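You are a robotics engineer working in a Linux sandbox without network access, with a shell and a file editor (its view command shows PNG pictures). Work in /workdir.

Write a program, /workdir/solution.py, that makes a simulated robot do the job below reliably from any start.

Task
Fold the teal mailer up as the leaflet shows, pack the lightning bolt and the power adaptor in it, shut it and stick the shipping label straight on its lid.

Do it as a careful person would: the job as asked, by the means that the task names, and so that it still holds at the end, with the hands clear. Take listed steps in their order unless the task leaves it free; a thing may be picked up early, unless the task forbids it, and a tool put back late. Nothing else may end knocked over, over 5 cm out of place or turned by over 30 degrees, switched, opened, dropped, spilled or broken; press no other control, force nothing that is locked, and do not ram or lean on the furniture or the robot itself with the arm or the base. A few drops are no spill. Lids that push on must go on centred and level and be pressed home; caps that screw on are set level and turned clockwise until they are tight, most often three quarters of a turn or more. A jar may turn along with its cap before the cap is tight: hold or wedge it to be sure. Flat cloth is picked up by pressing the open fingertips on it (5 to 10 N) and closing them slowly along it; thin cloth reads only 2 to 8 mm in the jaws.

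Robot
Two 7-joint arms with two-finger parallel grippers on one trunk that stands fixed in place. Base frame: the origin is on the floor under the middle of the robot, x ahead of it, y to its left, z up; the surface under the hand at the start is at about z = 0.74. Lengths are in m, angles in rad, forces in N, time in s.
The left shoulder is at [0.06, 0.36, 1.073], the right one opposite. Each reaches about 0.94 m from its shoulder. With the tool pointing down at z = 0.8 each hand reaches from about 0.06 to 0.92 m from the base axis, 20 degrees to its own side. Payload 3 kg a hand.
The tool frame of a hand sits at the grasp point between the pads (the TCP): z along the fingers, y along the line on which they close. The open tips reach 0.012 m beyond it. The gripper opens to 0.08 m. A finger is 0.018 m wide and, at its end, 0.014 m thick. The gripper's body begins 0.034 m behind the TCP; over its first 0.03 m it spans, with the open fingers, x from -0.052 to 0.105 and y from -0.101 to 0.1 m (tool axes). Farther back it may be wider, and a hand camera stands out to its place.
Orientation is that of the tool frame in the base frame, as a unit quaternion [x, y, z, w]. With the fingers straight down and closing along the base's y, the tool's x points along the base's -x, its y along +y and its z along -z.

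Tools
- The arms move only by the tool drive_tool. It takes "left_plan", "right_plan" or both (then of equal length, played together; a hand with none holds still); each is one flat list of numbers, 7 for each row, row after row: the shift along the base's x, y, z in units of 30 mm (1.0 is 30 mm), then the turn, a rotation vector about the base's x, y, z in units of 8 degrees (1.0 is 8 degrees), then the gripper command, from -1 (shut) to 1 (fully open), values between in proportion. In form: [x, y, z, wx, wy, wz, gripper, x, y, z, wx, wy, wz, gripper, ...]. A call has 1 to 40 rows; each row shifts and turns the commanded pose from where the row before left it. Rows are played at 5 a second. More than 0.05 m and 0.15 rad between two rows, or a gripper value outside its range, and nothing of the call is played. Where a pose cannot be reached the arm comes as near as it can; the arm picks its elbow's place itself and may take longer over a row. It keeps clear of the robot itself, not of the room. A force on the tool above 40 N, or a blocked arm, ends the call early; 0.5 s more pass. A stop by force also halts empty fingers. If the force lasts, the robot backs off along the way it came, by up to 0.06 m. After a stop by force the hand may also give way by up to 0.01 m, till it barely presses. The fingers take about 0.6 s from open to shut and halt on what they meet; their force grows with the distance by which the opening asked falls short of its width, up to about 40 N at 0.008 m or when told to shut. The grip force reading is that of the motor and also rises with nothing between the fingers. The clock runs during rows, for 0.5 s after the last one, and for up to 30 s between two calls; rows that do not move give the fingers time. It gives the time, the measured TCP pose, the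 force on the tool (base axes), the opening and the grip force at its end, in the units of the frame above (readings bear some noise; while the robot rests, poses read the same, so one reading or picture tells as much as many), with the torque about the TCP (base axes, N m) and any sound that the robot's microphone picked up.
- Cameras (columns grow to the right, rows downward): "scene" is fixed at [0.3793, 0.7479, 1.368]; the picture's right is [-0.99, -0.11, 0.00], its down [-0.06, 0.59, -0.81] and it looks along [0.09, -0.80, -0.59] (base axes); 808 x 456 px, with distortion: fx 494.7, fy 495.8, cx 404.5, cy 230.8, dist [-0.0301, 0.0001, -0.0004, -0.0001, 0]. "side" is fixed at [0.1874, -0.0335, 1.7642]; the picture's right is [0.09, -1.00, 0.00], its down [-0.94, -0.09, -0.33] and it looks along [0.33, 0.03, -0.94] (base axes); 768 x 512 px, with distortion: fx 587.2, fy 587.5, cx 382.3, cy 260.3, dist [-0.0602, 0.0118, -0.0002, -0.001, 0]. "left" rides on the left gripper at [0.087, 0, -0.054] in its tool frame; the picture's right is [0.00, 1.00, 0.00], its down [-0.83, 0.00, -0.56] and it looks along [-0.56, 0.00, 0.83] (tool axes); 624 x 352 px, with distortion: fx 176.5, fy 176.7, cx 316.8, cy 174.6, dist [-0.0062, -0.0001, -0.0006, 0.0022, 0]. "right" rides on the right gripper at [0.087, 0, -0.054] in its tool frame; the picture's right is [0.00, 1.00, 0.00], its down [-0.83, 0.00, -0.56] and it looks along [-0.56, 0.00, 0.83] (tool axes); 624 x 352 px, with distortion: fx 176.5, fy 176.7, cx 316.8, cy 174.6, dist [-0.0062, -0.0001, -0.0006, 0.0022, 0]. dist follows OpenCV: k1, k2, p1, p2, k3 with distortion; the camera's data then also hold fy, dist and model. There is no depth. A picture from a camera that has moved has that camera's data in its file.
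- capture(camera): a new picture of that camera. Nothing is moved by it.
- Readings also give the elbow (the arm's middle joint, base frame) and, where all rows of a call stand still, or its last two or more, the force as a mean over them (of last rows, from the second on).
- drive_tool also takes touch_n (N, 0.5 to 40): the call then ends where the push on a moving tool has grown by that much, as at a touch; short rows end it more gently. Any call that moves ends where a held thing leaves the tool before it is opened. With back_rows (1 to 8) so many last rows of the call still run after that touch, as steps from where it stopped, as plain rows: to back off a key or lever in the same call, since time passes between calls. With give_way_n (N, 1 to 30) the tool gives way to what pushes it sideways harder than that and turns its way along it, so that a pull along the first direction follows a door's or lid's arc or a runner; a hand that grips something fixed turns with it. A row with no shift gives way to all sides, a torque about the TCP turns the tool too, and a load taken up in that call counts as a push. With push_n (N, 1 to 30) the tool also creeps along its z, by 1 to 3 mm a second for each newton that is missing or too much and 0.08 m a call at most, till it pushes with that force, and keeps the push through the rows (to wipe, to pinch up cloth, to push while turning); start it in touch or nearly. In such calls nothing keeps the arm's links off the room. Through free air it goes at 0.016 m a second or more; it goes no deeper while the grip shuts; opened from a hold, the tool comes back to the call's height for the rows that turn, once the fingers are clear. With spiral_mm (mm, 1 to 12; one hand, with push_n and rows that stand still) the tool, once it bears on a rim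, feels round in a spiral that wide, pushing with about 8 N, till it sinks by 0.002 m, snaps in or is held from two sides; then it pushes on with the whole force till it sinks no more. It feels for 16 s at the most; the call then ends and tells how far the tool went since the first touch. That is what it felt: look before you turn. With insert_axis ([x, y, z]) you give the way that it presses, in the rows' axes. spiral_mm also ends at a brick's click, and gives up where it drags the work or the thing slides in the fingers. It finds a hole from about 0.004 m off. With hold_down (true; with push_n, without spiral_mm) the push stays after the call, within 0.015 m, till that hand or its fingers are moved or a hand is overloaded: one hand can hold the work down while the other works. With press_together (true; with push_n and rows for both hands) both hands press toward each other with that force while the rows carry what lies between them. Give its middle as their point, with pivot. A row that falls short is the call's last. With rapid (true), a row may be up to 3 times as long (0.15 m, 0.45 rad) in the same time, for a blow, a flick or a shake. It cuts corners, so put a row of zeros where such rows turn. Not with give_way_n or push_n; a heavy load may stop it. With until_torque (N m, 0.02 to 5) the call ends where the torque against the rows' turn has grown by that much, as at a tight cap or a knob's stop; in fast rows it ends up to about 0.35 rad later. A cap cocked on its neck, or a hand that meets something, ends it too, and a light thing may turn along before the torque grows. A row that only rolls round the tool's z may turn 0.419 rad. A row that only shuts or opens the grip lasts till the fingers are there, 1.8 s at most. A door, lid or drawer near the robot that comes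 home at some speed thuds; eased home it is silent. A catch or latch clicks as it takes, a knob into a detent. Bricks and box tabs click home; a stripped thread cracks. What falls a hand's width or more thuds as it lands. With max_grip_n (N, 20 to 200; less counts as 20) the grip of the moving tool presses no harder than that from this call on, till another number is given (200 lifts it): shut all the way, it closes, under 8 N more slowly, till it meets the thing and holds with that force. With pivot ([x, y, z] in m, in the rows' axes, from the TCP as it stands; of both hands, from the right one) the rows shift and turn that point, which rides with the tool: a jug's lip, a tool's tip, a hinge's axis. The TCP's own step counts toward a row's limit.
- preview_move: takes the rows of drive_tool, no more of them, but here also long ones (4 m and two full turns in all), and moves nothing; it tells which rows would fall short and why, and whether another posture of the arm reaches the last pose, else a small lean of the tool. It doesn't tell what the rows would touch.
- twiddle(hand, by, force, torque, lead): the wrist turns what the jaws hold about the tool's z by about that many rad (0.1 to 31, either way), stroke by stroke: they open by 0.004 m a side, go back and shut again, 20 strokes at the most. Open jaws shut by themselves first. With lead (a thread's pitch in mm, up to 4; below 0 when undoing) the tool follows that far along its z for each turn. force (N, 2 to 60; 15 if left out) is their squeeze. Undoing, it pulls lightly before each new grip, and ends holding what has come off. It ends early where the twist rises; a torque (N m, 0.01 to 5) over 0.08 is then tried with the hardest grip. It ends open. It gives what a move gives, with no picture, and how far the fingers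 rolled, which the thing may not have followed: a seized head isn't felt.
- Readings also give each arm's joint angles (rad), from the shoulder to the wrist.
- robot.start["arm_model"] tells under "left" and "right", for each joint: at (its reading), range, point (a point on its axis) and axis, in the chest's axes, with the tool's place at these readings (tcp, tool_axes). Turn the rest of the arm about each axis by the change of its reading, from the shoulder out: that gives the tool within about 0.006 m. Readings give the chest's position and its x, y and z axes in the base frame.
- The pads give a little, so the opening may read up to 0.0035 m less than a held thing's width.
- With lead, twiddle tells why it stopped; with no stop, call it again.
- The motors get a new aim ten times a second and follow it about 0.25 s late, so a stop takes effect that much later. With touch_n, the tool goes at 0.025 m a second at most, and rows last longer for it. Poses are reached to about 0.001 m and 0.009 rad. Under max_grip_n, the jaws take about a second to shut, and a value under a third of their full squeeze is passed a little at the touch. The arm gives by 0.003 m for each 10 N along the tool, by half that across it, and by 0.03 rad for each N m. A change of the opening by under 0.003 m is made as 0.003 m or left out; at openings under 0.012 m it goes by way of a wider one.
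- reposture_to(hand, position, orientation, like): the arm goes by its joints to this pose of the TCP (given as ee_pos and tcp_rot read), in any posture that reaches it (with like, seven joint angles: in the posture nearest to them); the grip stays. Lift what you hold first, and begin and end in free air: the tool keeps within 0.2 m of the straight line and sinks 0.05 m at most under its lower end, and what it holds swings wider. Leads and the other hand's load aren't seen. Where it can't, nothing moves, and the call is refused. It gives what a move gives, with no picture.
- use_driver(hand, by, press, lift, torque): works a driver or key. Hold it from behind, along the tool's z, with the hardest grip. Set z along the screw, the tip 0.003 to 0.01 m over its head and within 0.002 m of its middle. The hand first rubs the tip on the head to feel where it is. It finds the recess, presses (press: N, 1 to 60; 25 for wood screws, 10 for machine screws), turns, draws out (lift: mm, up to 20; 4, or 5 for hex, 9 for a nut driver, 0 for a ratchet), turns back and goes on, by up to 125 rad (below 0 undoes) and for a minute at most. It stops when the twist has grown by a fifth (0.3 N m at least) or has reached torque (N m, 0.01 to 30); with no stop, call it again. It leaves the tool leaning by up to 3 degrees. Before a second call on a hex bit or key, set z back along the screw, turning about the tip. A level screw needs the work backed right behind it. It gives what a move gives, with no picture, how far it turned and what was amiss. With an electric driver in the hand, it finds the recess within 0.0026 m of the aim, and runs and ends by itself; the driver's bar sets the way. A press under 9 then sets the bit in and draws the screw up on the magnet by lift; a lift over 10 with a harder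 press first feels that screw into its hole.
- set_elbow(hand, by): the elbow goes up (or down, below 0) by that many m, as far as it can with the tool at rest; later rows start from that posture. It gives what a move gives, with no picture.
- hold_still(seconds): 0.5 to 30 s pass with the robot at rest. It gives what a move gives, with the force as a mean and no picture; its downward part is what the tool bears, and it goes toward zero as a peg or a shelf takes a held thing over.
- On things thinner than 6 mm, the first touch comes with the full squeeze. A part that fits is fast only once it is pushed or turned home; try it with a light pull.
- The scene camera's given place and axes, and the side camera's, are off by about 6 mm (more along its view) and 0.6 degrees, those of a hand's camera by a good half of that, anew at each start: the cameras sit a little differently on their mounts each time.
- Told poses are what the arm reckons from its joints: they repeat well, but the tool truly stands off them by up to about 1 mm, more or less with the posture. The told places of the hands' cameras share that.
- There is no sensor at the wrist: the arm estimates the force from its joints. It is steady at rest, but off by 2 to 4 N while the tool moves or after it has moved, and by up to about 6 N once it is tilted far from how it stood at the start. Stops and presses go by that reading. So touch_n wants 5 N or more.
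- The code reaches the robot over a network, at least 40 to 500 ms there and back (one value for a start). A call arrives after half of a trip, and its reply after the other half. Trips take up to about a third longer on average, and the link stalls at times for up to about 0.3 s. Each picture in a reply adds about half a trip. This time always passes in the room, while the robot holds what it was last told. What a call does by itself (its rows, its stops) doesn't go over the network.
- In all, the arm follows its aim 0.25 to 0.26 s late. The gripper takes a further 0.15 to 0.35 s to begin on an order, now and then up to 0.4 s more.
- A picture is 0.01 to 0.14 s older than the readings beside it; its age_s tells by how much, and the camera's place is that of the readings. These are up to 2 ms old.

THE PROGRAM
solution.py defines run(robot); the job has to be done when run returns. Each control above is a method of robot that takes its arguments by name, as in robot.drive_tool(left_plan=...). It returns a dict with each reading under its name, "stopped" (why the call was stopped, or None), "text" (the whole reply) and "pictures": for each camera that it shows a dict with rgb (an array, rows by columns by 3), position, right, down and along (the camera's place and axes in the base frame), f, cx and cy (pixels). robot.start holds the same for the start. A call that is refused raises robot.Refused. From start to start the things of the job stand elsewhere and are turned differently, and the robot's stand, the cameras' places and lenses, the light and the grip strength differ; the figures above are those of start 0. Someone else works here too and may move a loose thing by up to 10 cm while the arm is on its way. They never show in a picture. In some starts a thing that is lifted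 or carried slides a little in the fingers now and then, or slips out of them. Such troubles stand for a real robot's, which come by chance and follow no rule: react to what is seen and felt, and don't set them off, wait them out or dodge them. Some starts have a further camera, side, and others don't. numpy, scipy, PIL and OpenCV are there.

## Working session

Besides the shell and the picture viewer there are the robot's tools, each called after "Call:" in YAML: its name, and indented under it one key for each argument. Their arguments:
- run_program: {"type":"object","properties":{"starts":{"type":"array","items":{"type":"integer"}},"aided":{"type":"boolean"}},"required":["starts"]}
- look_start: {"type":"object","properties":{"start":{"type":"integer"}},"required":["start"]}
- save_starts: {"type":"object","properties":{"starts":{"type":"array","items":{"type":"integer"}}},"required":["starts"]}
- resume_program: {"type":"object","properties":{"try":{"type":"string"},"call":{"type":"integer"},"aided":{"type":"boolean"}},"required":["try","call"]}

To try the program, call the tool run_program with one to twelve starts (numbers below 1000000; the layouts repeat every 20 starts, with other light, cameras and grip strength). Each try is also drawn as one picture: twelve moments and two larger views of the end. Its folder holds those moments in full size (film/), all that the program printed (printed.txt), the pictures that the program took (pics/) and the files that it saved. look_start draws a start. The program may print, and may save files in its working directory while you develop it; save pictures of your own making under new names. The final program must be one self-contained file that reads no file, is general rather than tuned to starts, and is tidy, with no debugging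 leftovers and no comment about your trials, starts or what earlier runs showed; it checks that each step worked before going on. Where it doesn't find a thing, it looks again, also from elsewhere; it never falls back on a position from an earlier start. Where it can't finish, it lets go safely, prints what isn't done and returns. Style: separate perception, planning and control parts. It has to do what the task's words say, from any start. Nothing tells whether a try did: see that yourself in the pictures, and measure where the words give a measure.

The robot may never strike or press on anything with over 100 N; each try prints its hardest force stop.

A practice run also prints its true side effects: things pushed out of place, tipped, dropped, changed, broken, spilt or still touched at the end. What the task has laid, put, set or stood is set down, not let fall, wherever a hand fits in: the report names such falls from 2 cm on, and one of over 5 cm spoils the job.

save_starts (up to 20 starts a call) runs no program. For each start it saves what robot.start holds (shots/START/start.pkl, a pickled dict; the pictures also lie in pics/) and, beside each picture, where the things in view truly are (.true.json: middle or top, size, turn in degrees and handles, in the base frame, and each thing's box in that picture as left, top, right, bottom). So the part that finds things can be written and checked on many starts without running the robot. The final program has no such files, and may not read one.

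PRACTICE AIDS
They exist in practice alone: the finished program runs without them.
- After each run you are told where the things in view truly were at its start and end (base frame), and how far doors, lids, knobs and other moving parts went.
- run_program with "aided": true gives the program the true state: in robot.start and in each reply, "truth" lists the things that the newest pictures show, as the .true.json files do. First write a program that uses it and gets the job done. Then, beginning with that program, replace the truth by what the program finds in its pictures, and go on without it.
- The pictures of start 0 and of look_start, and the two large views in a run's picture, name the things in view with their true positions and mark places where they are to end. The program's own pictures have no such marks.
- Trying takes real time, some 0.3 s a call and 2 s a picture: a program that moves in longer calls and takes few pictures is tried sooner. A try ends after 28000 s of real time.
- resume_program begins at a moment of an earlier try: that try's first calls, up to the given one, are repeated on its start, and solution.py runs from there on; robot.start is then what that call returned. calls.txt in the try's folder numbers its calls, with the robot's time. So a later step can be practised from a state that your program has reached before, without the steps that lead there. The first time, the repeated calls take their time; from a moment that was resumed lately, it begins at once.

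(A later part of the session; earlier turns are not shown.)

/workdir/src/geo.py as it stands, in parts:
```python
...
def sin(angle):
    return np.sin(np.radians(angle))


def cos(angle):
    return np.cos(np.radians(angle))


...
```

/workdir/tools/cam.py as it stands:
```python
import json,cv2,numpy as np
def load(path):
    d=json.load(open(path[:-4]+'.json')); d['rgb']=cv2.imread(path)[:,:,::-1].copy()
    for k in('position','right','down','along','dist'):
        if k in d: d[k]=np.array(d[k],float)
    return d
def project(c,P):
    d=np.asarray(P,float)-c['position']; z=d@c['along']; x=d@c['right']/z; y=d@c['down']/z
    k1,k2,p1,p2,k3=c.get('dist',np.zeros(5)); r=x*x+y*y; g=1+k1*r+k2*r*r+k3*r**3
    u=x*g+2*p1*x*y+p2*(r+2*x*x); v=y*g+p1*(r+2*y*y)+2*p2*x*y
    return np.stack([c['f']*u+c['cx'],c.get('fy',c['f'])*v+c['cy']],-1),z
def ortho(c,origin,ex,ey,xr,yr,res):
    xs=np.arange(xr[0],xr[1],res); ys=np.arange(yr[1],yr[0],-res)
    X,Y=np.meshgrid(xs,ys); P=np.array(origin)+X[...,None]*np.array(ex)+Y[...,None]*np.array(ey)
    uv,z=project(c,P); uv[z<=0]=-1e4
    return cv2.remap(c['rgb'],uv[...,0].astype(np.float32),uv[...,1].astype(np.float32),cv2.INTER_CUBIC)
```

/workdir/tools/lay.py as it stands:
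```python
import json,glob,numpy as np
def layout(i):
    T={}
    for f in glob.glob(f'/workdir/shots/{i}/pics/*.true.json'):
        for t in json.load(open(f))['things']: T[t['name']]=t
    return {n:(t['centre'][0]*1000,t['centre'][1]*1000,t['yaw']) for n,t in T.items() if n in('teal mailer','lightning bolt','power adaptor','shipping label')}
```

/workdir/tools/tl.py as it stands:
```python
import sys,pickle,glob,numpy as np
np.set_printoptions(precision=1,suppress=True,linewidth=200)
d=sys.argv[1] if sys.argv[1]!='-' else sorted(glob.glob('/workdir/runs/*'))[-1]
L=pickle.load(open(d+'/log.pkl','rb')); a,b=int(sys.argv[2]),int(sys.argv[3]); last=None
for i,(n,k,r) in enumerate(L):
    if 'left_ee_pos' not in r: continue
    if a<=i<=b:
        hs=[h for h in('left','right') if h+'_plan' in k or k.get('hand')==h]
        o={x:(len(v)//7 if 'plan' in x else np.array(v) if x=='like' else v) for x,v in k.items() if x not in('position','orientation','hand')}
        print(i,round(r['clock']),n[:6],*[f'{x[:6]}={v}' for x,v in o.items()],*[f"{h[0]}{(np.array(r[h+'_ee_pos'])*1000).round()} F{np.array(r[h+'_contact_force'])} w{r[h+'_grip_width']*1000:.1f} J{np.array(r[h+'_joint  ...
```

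```bash
cd /workdir; python3 tools/tl.py runs/069_start19 186 196 | cut -c1-200; cat > /tmp/a.py <<'E'
import pickle,numpy as np,cv2
L=pickle.load(open('runs/069_start19/looks.pkl','rb'))
ims=[cv2.imdecode(L[i]['pics']['left']['rgb'],1)[:,:,::-1] for i in(18,19,22,23)]
cv2.imwrite('view/m.png',np.vstack([np.hstack(ims[:2]),np.hstack(ims[2:])]))
for r in('069_start0','068_start0'):
  L=pickle.load(open(f'runs/{r}/looks.pkl','rb'))
  for i,l in enumerate(L[:6]):
    T=l['truth']
    print(i,l['tag'],*[f"{n[:5]}{(np.array(T[n]['centre'])*1000).round()} {T[n]['yaw']}" for n in('lightning bolt','power adaptor') if n in T])
E
python3 /tmp/a.py; python3 tools/tl.py runs/069_start0 8 16 | cut -c1-200
```

```text
187 396 drive_ left_p=15 l[718. 386. 853.] F[ 0.8  0.9 -0.7] w70.3 J[ 0.1  0.6 -0.2  1.9  0.2  0.6 -0.5] 
189 398 drive_ left_p=5 l[717. 386. 758.] F[ 1.3 -0.5 -1.9] w70.3 J[ 0.1  0.8 -0.1  1.8  0.3  0.5 -0.5] 
190 399 drive_ left_p=2 l[717. 385. 758.] F[ 1.4 -0.4 -2. ] w0.0 J[ 0.1  0.8 -0.1  1.8  0.3  0.5 -0.5] 
191 401 drive_ left_p=4 l[718. 386. 882.] F[-0.4 -0.3 -2. ] w0.0 J[ 0.1  0.5 -0.2  1.9  0.2  0.7 -0.5] 
192 405 drive_ left_p=15 l[377.  29. 882.] F[ 0.5  0.  -0.3] w0.0 J[ 1.4  0.1 -0.6  2.6 -0.   0.4  0.6] 
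194 408 drive_ left_p=11 l[428.  30. 776.] F[-0.4 -0.6 -0.9] w0.0 J[ 1.1  0.5 -0.3  2.4  0.4  0.2  0.1] 
195 410 drive_ left_p=2 l[427.  30. 777.] F[-0.4 -0.3 -0.8] w45.1 J[ 1.1  0.5 -0.3  2.4  0.4  0.2  0.1] 
196 411 drive_ left_p=4 l[377.  28. 882.] F[ 0.5 -0.5 -2.4] w70.0 J[ 1.5  0.1 -0.6  2.6 -0.   0.4  0.6] 
0 survey light[680. 281. 748.] 112.0 power[425. 298. 751.] 123.0
1  light[680. 281. 748.] 112.0 power[425. 298. 751.] 123.0
2 item power adaptor light[680. 281. 748.] 112.0 power[425. 298. 751.] 123.0
3 moved power adaptor light[680. 281. 748.] 112.0 power[580. 400. 751.] 90.0
4 after clear light[680. 281. 748.] 112.0 power[580. 400. 751.] 90.0
5 hover light[680. 281. 748.] 112.0 power[580. 400. 751.] 90.0
0 survey light[680. 281. 748.] 112.0 power[425. 298. 751.] 123.0
1  light[680. 281. 748.] 112.0 power[425. 298. 751.] 123.0
2 item power adaptor light[680. 281. 748.] 112.0 power[425. 298. 751.] 123.0
9 9 drive_ left_p=9 l[425. 299. 853.] F[-1.8  0.6  0.5] w70.3 J[ 0.4 -0.  -0.2  2.9  0.3  0.3 -1.1] 
11 11 drive_ left_p=4 l[424. 299. 763.] F[-1.  -0.1 -1.1] w70.3 J[ 0.2  0.3  0.2  2.7  1.   0.  -1.7] 
12 12 drive_ left_p=2 l[424. 299. 763.] F[-1.2 -0.1 -1.2] w37.2 J[ 0.2  0.3  0.2  2.7  1.   0.  -1.7] 
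13 14 drive_ left_p=4 l[425. 299. 882.] F[-1.  -0.5 -0.2] w37.2 J[ 0.4 -0.2 -0.3  2.9  0.1  0.4 -1. ] 
14 16 drive_ left_p=11 l[580. 401. 764.] F[-1.9 -0.4 -0.7] w37.2 J[ 0.2  0.5 -0.2  2.2  0.6  0.4 -2.1] 
15 18 drive_ left_p=2 l[580. 401. 764.] F[-1.8 -0.3 -0.1] w53.2 J[ 0.2  0.5 -0.2  2.2  0.6  0.4 -2.1] 
16 19 drive_ left_p=3 l[580. 401. 883.] F[ 0.4 -1.3 -0.9] w53.2 J[ 0.3  0.2 -0.4  2.3  0.3  0.6 -1.9] 
```

View /workdir/view/m.png

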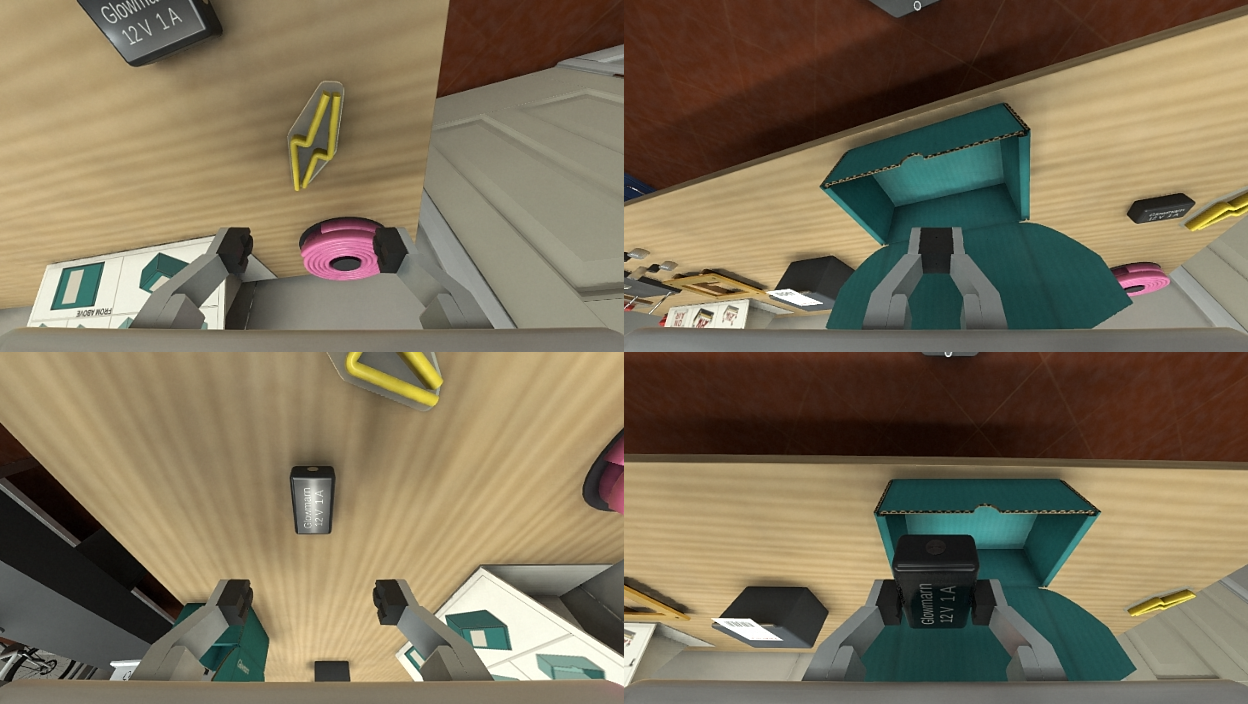

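```bash
cd /workdir; cat > /tmp/a.py <<'E'
import sys; sys.path.insert(0,'tools')
from lay import layout
import os,glob
E=[300,300,250,350,350,400,350,300,300,300,200,400,400,200,250,400,300,250,400,350]
for i in range(20):
    L=layout(i); print(i,E[i],*[f"{n[:5]}({L[n][0]:.0f},{L[n][1]:.0f},{L[n][2]:.0f})" for n in('teal mailer','lightning bolt','power adaptor','shipping label') if n in L], 'side' if glob.glob(f'shots/{i}/pics/*side.png') else 'NOSIDE')
E
python3 /tmp/a.py; cat tools/chk.py | head -70; python3 - <<'E'
import pickle
s=pickle.load(open('/workdir/shots/3/start.pkl','rb')); print(s['text'][:1500]); print(s.keys())
E
```

```text
0 300 teal (535,75,140) light(680,281,112) power(425,298,123) shipp(483,-340,-65) side
1 300 teal (474,33,-25) light(658,397,82) power(483,386,-124) shipp(607,-252,-61) side
2 250 teal (487,-149,17) light(503,276,108) power(320,276,-129) shipp(508,-395,-90) side
3 350 teal (500,-37,-86) light(563,415,-150) power(621,285,-62) shipp(695,-324,-112) side
4 350 teal (519,4,-118) light(448,271,-100) power(548,219,58) shipp(689,-424,-84) side
5 400 teal (540,-7,-116) light(521,299,-13) power(666,254,-8) shipp(763,-259,-127) side
6 350 teal (457,-13,-78) light(744,174,7) power(574,371,39) shipp(643,-276,-94) side
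7 300 teal (513,171,-54) light(641,442,-56) power(487,374,-126) shipp(555,-231,-89) side
8 300 teal (462,110,-95) light(675,304,-46) power(378,355,-34) shipp(628,-293,-60) side
9 300 teal (474,78,-106) light(694,335,-28) power(455,388,0) shipp(652,-192,-104) side
10 200 teal (324,5,-91) light(310,346,-87) power(510,253,-113) shipp(478,-296,-114) side
11 400 teal (566,16,-128) light(692,363,-76) power(497,277,5) shipp(604,-387,-77) side
12 400 teal (636,-5,157) light(575,421,95) power(778,179,23) shipp(658,-345,-90) side
13 200 teal (335,-46,-76) light(588,245,178) power(417,265,141) shipp(457,-395,-69) side
14 250 teal (344,-38,-87) light(399,246,169) power(559,179,-84) shipp(541,-337,-114) side
15 400 teal (540,119,-104) light(760,286,38) power(825,162,58) shipp(676,-284,-84) side
16 300 teal (423,2,-82) light(537,267,-145) power(549,404,160) shipp(602,-355,-65) side
17 250 teal (439,71,-49) light(438,399,-108) power(325,440,154) shipp(464,-241,-62) side
18 400 teal (549,-8,-61) light(799,331,-48) power(525,327,-128) shipp(655,-295,-76) side
19 350 teal (592,-34,7) light(719,385,137) power(450,338,-143) shipp(608,-345,-90) side
import sys,numpy as np,cv2
from scipy.spatial import cKDTree
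exec(open('/workdir/src/geo.py').read()); exec(open('/workdir/src/card.py').read())
def boxpts(lo,hi,s=5):
    g=[np.linspace(a,b,max(2,int(np.ceil((b-a)/s))+1)) for a,b in zip(lo,hi)]
    P=np.stack(np.meshgrid(*g,indexing='ij'),-1).reshape(-1,3)
    return P[((P==lo)|(P==hi)).any(1)]
def handparts(w):
    f=np.vstack([boxpts((-8.7,w/2,-5),(8.7,w/2+14,12.2),3),boxpts((-10.5,w/2+1,-34),(10.5,w/2+24,-8),4)]); 
    t=np.radians(np.arange(0,360,10)); cyl=np.array([[45*np.cos(a),45*np.sin(a),z] for a in t for z in np.arange(-105,-290,-8)])
    return {'finger':np.vstack([f,f*[1,-1,1]]),'body':np.vstack([boxpts((-20,-101,-50),(20,101,-34)),boxpts((-32,-101,-100),(32,101,-55))]),
      'block':boxpts((-52,-18,-80),(-30,18,-44)),'cam':np.vstack([boxpts((75,-18,-84),(110,18,-47)),boxpts((30,-8,-84),(75,8,-68))]),
      'link':np.vstack([cyl,boxpts((-25,-90,-155),(25,90,-115),8)])}
def cloud(p): return {k:v@p.rot.T+p.pos for k,v in handparts(p.width).items()}
def panel_dist(P,name,placed):
    rot,sh=placed[name]; Q=(P-sh)@rot; poly=np.array(PANELS[name].outline,float)
    a=poly; b=np.roll(poly,-1,0); e=b-a; q=Q[:,None,:2]-a
    t=np.clip((q*e).sum(-1)/(e*e).sum(-1),0,1); d=np.linalg.norm(q-t[...,None]*e,axis=-1).min(1)
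    y=Q[:,1:2]; x=Q[:,0:1]
    with np.errstate(all='ignore'): ins=(((a[:,1]>y)!=(b[:,1]>y))&(x<a[:,0]+(y-a[:,1])*e[:,0]/e[:,1])).sum(1)%2==1
    d[ins]=0
    return np.hypot(d,Q[:,2]-MID)-MID
def check(label,poses,angles,lim=12,shift=(0,0,0)):
    placed={k:(r,s+np.array(shift)) for k,(r,s) in fold(angles).items()}; C=[cloud(p) for p in poses]; out=[]
    for i,c in enumerate(C):
        for k,P in c.items():
            if P[:,2].min()<lim and k!='finger': out.append(f'{i}{k}/table {P[:,2].min():.0f}')
            for n in PANELS:
                d=panel_dist(P,n,placed).min()
                if d<(lim if k!='finger' else 4): out.append(f'{i}{k}/{n} {d:.0f}')
    if len(C)==2:
        best=min((cKDTree(P).query(Q)[0].min(),k,l) for k,P in C[0].items() for l,Q in C[1].items())
        out.append(f'HH {best[1]}-{best[2]} {best[0]:.0f}')
    print(label,'; '.join(out))
def draw(views,path='/workdir/view/m.png',cols=3,az=-60,el=25,sc=1.0):
    ims=[]
    for poses,angles in views:
        row=[]
        for A,E in ((az,el),):
            r=np.array([-sin(A),cos(A),0]); f=-np.array([cos(A)*cos(E),sin(A)*cos(E),sin(E)]); u=np.cross(r,f)
            im=np.full((420,520,3),255,np.uint8); pr=lambda P:np.stack([260+sc*P@r,330-sc*P@u],-1).astype(np.int32)
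            for n,(rot,sh) in fold(angles).items():
                P=np.array([[x,y,MID] for x,y in PANELS[n].outline])@rot.T+sh; cv2.polylines(im,[pr(P)],True,(130,130,0),2)
            for p,col in zip(poses,((0,0,220),(220,0,0))):
                for P in cloud(p).values():
                    for q in pr(P): 
                        if 0<=q[0]<520 and 0<=q[1]<420: im[q[1],q[0]]=col
            ims.append(im)
    while len(ims)%cols: ims.append(ims[0]*0)
    cv2.imwrite(path,np.vstack([np.hstack(ims[i:i+cols]) for i in range(0,len(ims),cols)]))
O=Place([0,0,0],0); M=O.mirrored(-1)
_HP={}
def clear(p,angles,names=None,skip=(),others=(),detail=False):
    """smallest clearance of the hand (fingers only against panels not in skip)"""
    w=round(p.width)
    if w not in _HP:
        hp=handparts(w); _HP[w]={k:v[::3] if k!='finger' else v[::5] for k,v in hp.items()}
    placed=fold(angles); best=(99,'')
    for k,v in _HP[w].items():
        P=v@p.rot.T+p.pos
        if k!='finger': best=min(best,(P[:,2].min()-3,k+'/table'))
        for n in names or PANELS:
            if k=='finger' and n in skip: continue
            best=min(best,(panel_dist(P,n,placed).min(),k+'/'+n))
        for T in others: best=min(best,(T.query(P)[0].min()-25,k+'/hand'))
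    return best if detail else best[0]
def tree(p): return cKDTree(np.vstack(list(cloud(p).values())))
clock: 0.0
left_ee_pos: [0.465, 0.2588, 1.0022]
left_tcp_rot: [0.0, 1.0, 0.0, 0.0]
left_contact_force: [0.0, 0.0, 0.0]
left_moment: [0.0, 0.0, 0.0]
left_grip_width: 0.08
left_grip_force: 0.0
left_joint angles: [0.105, -0.302, 0.141, 2.587, 0.056, 0.855, 0.202]
left_elbow: [0.0429, 0.3501, 1.399]
right_ee_pos: [0.546, -0.1804, 1.0042]
right_tcp_rot: [0.0, 1.0, 0.0, -0.001]
right_contact_force: [0.0, 0.0, 0.0]
right_moment: [0.0, 0.0, 0.0]
right_grip_width: 0.08
right_grip_force: 0.1
right_joint angles: [0.269, -0.007, 0.086, 2.26, 0.0, 0.888, 0.354]
right_elbow: [0.1351, -0.3321, 1.39]
chest position: [-0.0, -0.0, 1.073]
chest axes: [[1.0, -0.0002, 0.0], [0.0002, 1.0, 0.0], [0.0, 0.0, 1.0]]
dict_keys(['stopped', 'text', 'clock', 'left_ee_pos', 'left_tcp_rot', 'left_contact_force', 'left_moment', 'left_grip_width', 'left_grip_force', 'left_joint angles', 'left_elbow', 'right_ee_pos', 'right_tcp_rot', 'right_contact_force', 'right_moment', 'right_grip_width', 'right_grip_force', 'right_joint angles', 'right_elbow', 'chest position', 'chest axes', 'pictures', 'arm_model'])
```

```bash
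cd /workdir; cat > tools/lk.py <<'E'
import pickle,numpy as np,cv2,sys
def looks(run):
    L=pickle.load(open(f'/workdir/runs/{run}/looks.pkl','rb'))
    for l in L:
        for p in l['pics'].values(): p['rgb']=cv2.imdecode(p['rgb'],1)
    return L
def sheet(ims,cols=3,w=624,path='/workdir/view/m.png'):
    ims=[cv2.resize(i,(w,int(i.shape[0]*w/i.shape[1])),interpolation=cv2.INTER_AREA) for i in ims]; h=max(i.shape[0] for i in ims)
    ims=[np.pad(i,((0,h-i.shape[0]),(0,0),(0,0))) for i in ims]
    while len(ims)%cols: ims.append(ims[0]*0)
    cv2.imwrite(path,np.vstack([np.hstack(ims[i:i+cols]) for i in range(0,len(ims),cols)])[:,:,::-1])
if __name__=='__main__':
    L=looks(sys.argv[1]); sheet([L[int(a[:-1])]['pics'][{'l':'left','r':'right','c':'scene','s':'side'}[a[-1]]]['rgb'] for a in sys.argv[2:]])
E
python3 tools/lk.py 069_start19 0l 0r 0c 1l 1r 6r 8l 9l 11r 14l 17r 25l
```

```text
(no output)
```

View /workdir/view/m.png

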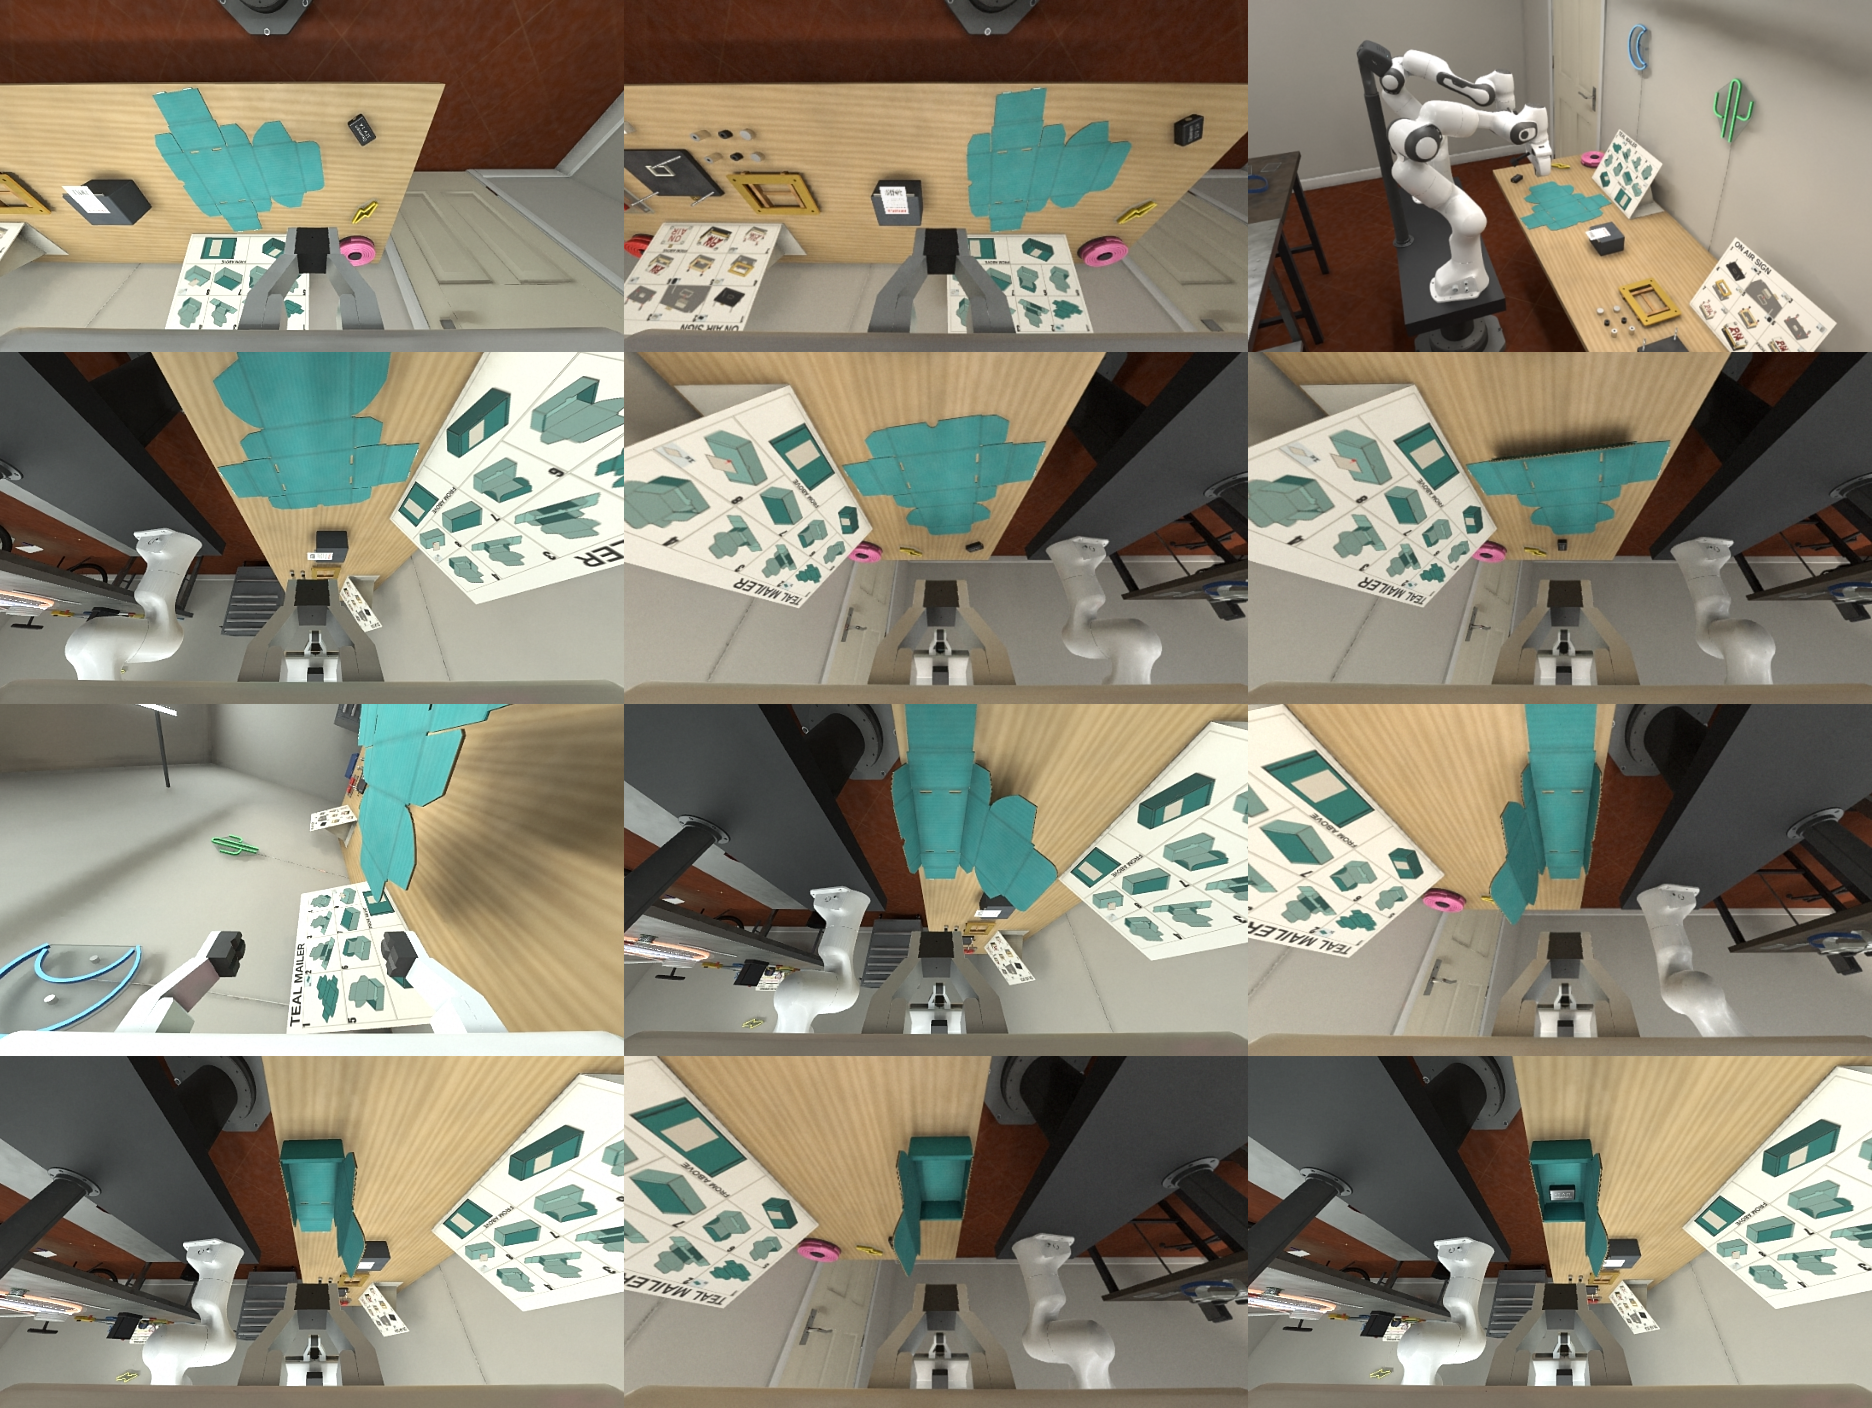

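```bash
cd /workdir; python3 tools/lk.py 069_start19 27l 27r 30l 31l 31r 32r 33r 34r 34l 12r 13r 13l; python3 - <<'E'
import json,glob
print(sorted({(t['name'][:12],round(t['centre'][2]*1000)) for f in glob.glob('/workdir/shots/*/pics/*.true.json') for t in json.load(open(f))['things'] if not t['name'].startswith('teal mailer ')}))
E
```

```text
[('label feeder', 777), ('lightning bo', 748), ('mailer leafl', 873), ('pink neon re', 758), ('power adapto', 751), ('shipping lab', 815), ('teal mailer', 741)]
```

View /workdir/view/m.png

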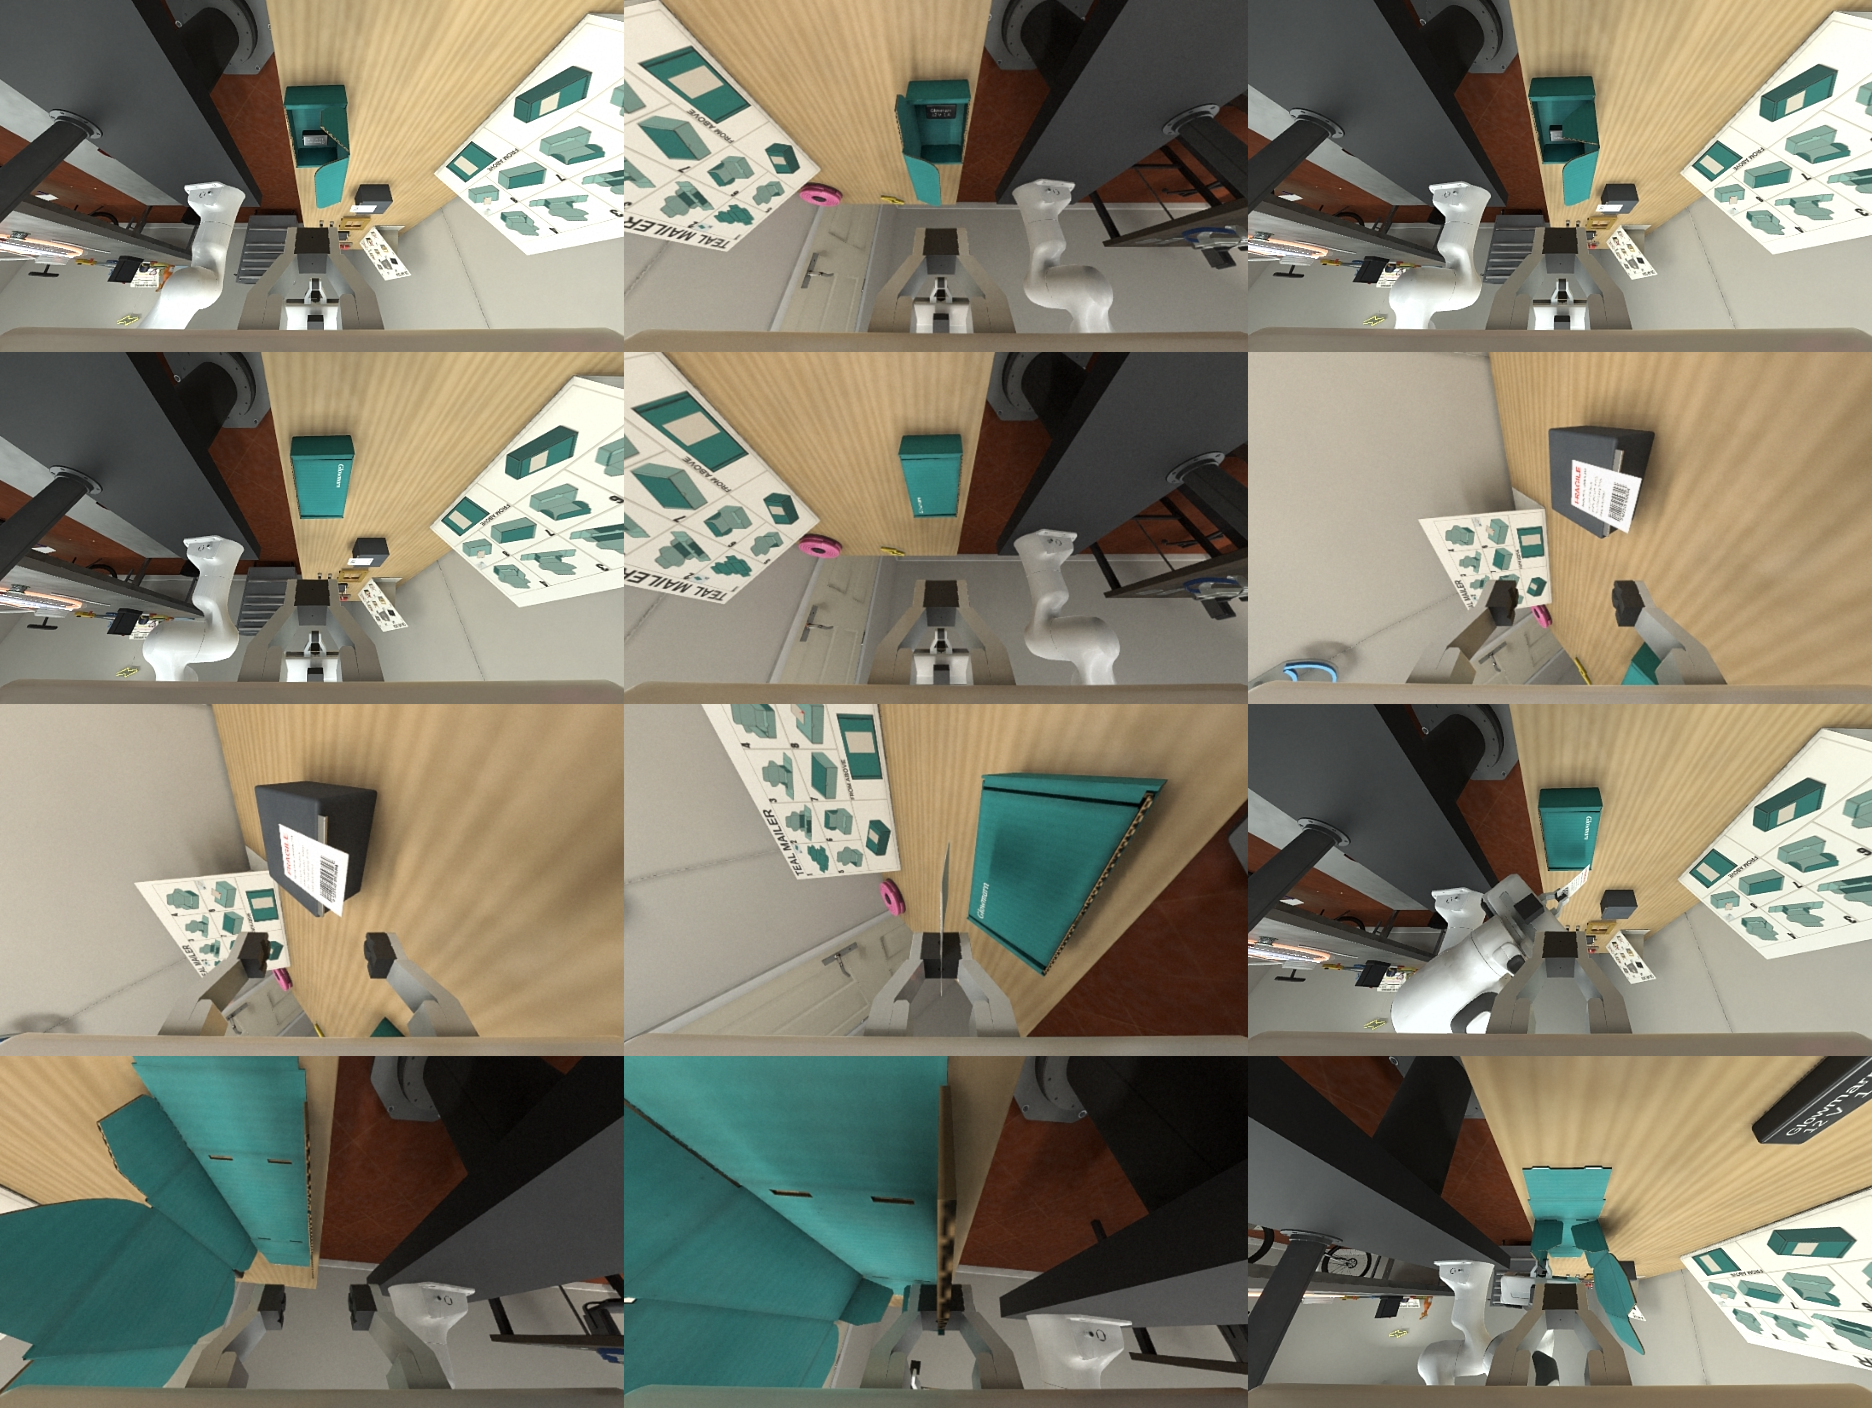

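```bash
cd /workdir; cat > /tmp/a.py <<'E'
import sys,pickle; sys.path.insert(0,'tools')
from lay import layout
from cam import *
def R(a): a=np.radians(a); return np.array([[np.cos(a),-np.sin(a)],[np.sin(a),np.cos(a)]])
for i in range(20):
    L=layout(i); s=pickle.load(open(f'shots/{i}/start.pkl','rb')); out=f'{i:2d}'
    for h in('left','right'):
        c=dict(s['pictures'][h]); 
        for k in('position','right','down','along','dist'): c[k]=np.array(c[k])
        def col(n,pts,z,f=np.median):
            x,y,a=L[n]; P=np.c_[np.array(pts)@R(a).T+(x,y),np.full(len(pts),z)]/1000; uv,d=project(c,P); u,v=np.round(uv).astype(int).T; ok=(u>=0)&(u<624)&(v>=0)&(v<225)
            return '%3d %3d %3d'%tuple(f(c['rgb'][v[ok],u[ok]],axis=0)) if ok.sum()>2 else '     -     '
        g=lambda a,b:[(x,y) for x in np.linspace(-a,a,9) for y in np.linspace(-b,b,9)]
        out+=' | W'+col('teal mailer',[(s_*x,y) for s_ in(1,-1) for x in range(160,220,10) for y in(80,100,120,-80,-100)],740)+' T'+col('teal mailer',g(80,50),743)
        out+=' A'+col('power adaptor',g(28,15),762) if h=='left' else ' L'+col('shipping label',g(26,40),815,lambda v,axis:np.percentile(v,75,axis=0))+' F'+col('shipping label',[(x,y) for x in range(-50,50,10) for y in(60,70,80)],815)
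    print(out)
E
python3 /tmp/a.py
```

```text
 0 | W171 138  97 T 61 116 111 A 67  63  58 | W188 150 104 T 68 128 124 L255 253 245 F 85  83  84
 1 | W188 163 129 T 71 145 148 A 66  66  66 | W190 162 124 T 72 144 145 L255 255 254 F 90  94  99
 2 | W164 140 107 T 68 136 138 A     -      | W157 135  99 T 64 131 132 L221 216 213 F 66  70  76
 3 | W175 149 108 T 68 137 133 A 73  71  65 | W158 133  97 T 63 127 121 L236 228 225 F 78  82  83
 4 | W159 131  91 T 67 133 124 A116 112 106 | W143 121  86 T 56 114 108 L213 208 195 F 63  66  66
 5 | W135 112  81 T 56 112 107 A 57  54  50 | W144 117  85 T 59 114 109 L247 239 231 F     -     
 6 | W128 102  69 T 59 113 102 A 52  48  42 | W166 132  92 T 77 146 135 L255 255 243 F 87  88  85
 7 | W195 149 106 T 75 132 126 A 64  55  52 | W207 175 130 T 83 158 155 L255 255 255 F 98 102 105
 8 | W182 160 122 T 72 147 148 A 73  75  75 | W160 137 104 T 64 129 131 L243 238 235 F 61  65  70
 9 | W219 186 138 T 98 187 179 A171 167 156 | W148 121  82 T 63 122 115 L213 209 204 F 75  76  73
10 | W155 127  94 T 66 126 122 A 39  37  36 | W154 122  86 T     -      L242 227 210 F 76  73  71
11 | W180 145 101 T 72 136 128 A118 112 107 | W131 109  78 T 50 102 103 L209 208 205 F 61  64  67
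12 | W170 144 106 T 74 146 144 A 75  74  72 | W162 133  95 T 68 134 130 L245 235 227 F     -     
13 | W170 139 102 T     -      A118 113 109 | W183 149 110 T     -      L255 253 249 F 90  89  91
14 | W     -      T     -      A 87  84  77 | W175 144  99 T 83 160 150 L255 255 251 F 96  97  94
15 | W158 138  97 T 64 132 124 A 68  68  58 | W158 130  87 T 65 125 115 L255 254 236 F 88  89  84
16 | W176 150 115 T 75 146 145 A 57  55  56 | W183 147 107 T 78 144 141 L255 253 246 F 93  90  92
17 | W177 139  97 T 80 146 136 A     -      | W157 133  98 T 64 132 129 L249 250 247 F 83  87  88
18 | W184 144 102 T 79 140 134 A 59  52  47 | W164 135  96 T 66 129 125 L251 245 237 F 80  79  82
19 | W180 157 113 T 70 145 142 A 69  62  51 | W182 152 107 T 73 145 139 L255 255 248 F 86  88  88
```

```bash
cd /workdir; cat > /tmp/a.py <<'E'
import sys; sys.path.insert(0,'tools')
from lk import *; from cam import *
L=looks('069_start19')
def orth(i,cam,name,z,xr,yr,res):
    c=L[i]['pics'][cam]; T=L[i]['truth'][name]
    for k in('position','right','down','along','dist'): c[k]=np.array(c[k])
    a=np.radians(T['yaw']); im=ortho(c,[*T['centre'][:2],z],[np.cos(a),np.sin(a),0],[-np.sin(a),np.cos(a),0],xr,yr,res).copy()
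    for x in np.arange(np.ceil(xr[0]*100)/100,xr[1],.01): cv2.line(im,(int((x-xr[0])/res),0),(int((x-xr[0])/res),2000),(255,0,0) if abs(x)<1e-6 else (0,0,160),1)
    for y in np.arange(np.ceil(yr[0]*100)/100,yr[1],.01): cv2.line(im,(0,int((yr[1]-y)/res)),(2000,int((yr[1]-y)/res)),(255,0,0) if abs(y)<1e-6 else (0,0,160),1)
    return im
print(L[18]['truth']['lightning bolt'],L[18]['truth']['power adaptor'],L[18]['truth']['label feeder'])
ims=[orth(18,'left','lightning bolt',.752,(-.07,.07),(-.04,.04),.0002),orth(22,'left','power adaptor',.762,(-.07,.07),(-.04,.04),.0002)]
sheet(ims,2,700)
E
python3 /tmp/a.py
```

```text
{'name': 'lightning bolt', 'centre': [0.719, 0.385, 0.748], 'size': [0.12, 0.05, 0.017], 'yaw': 137.0, 'tilt': 0, 'foot_top_z': [0.74, 0.757]} {'name': 'power adaptor', 'centre': [0.601, 0.32, 0.751], 'size': [0.066, 0.038, 0.022], 'yaw': 90.0, 'tilt': 0, 'foot_top_z': [0.74, 0.762]} {'name': 'label feeder', 'centre': [0.646, -0.345, 0.777], 'size': [0.12, 0.118, 0.075], 'yaw': -90.0, 'tilt': 0, 'foot_top_z': [0.74, 0.815]}
```

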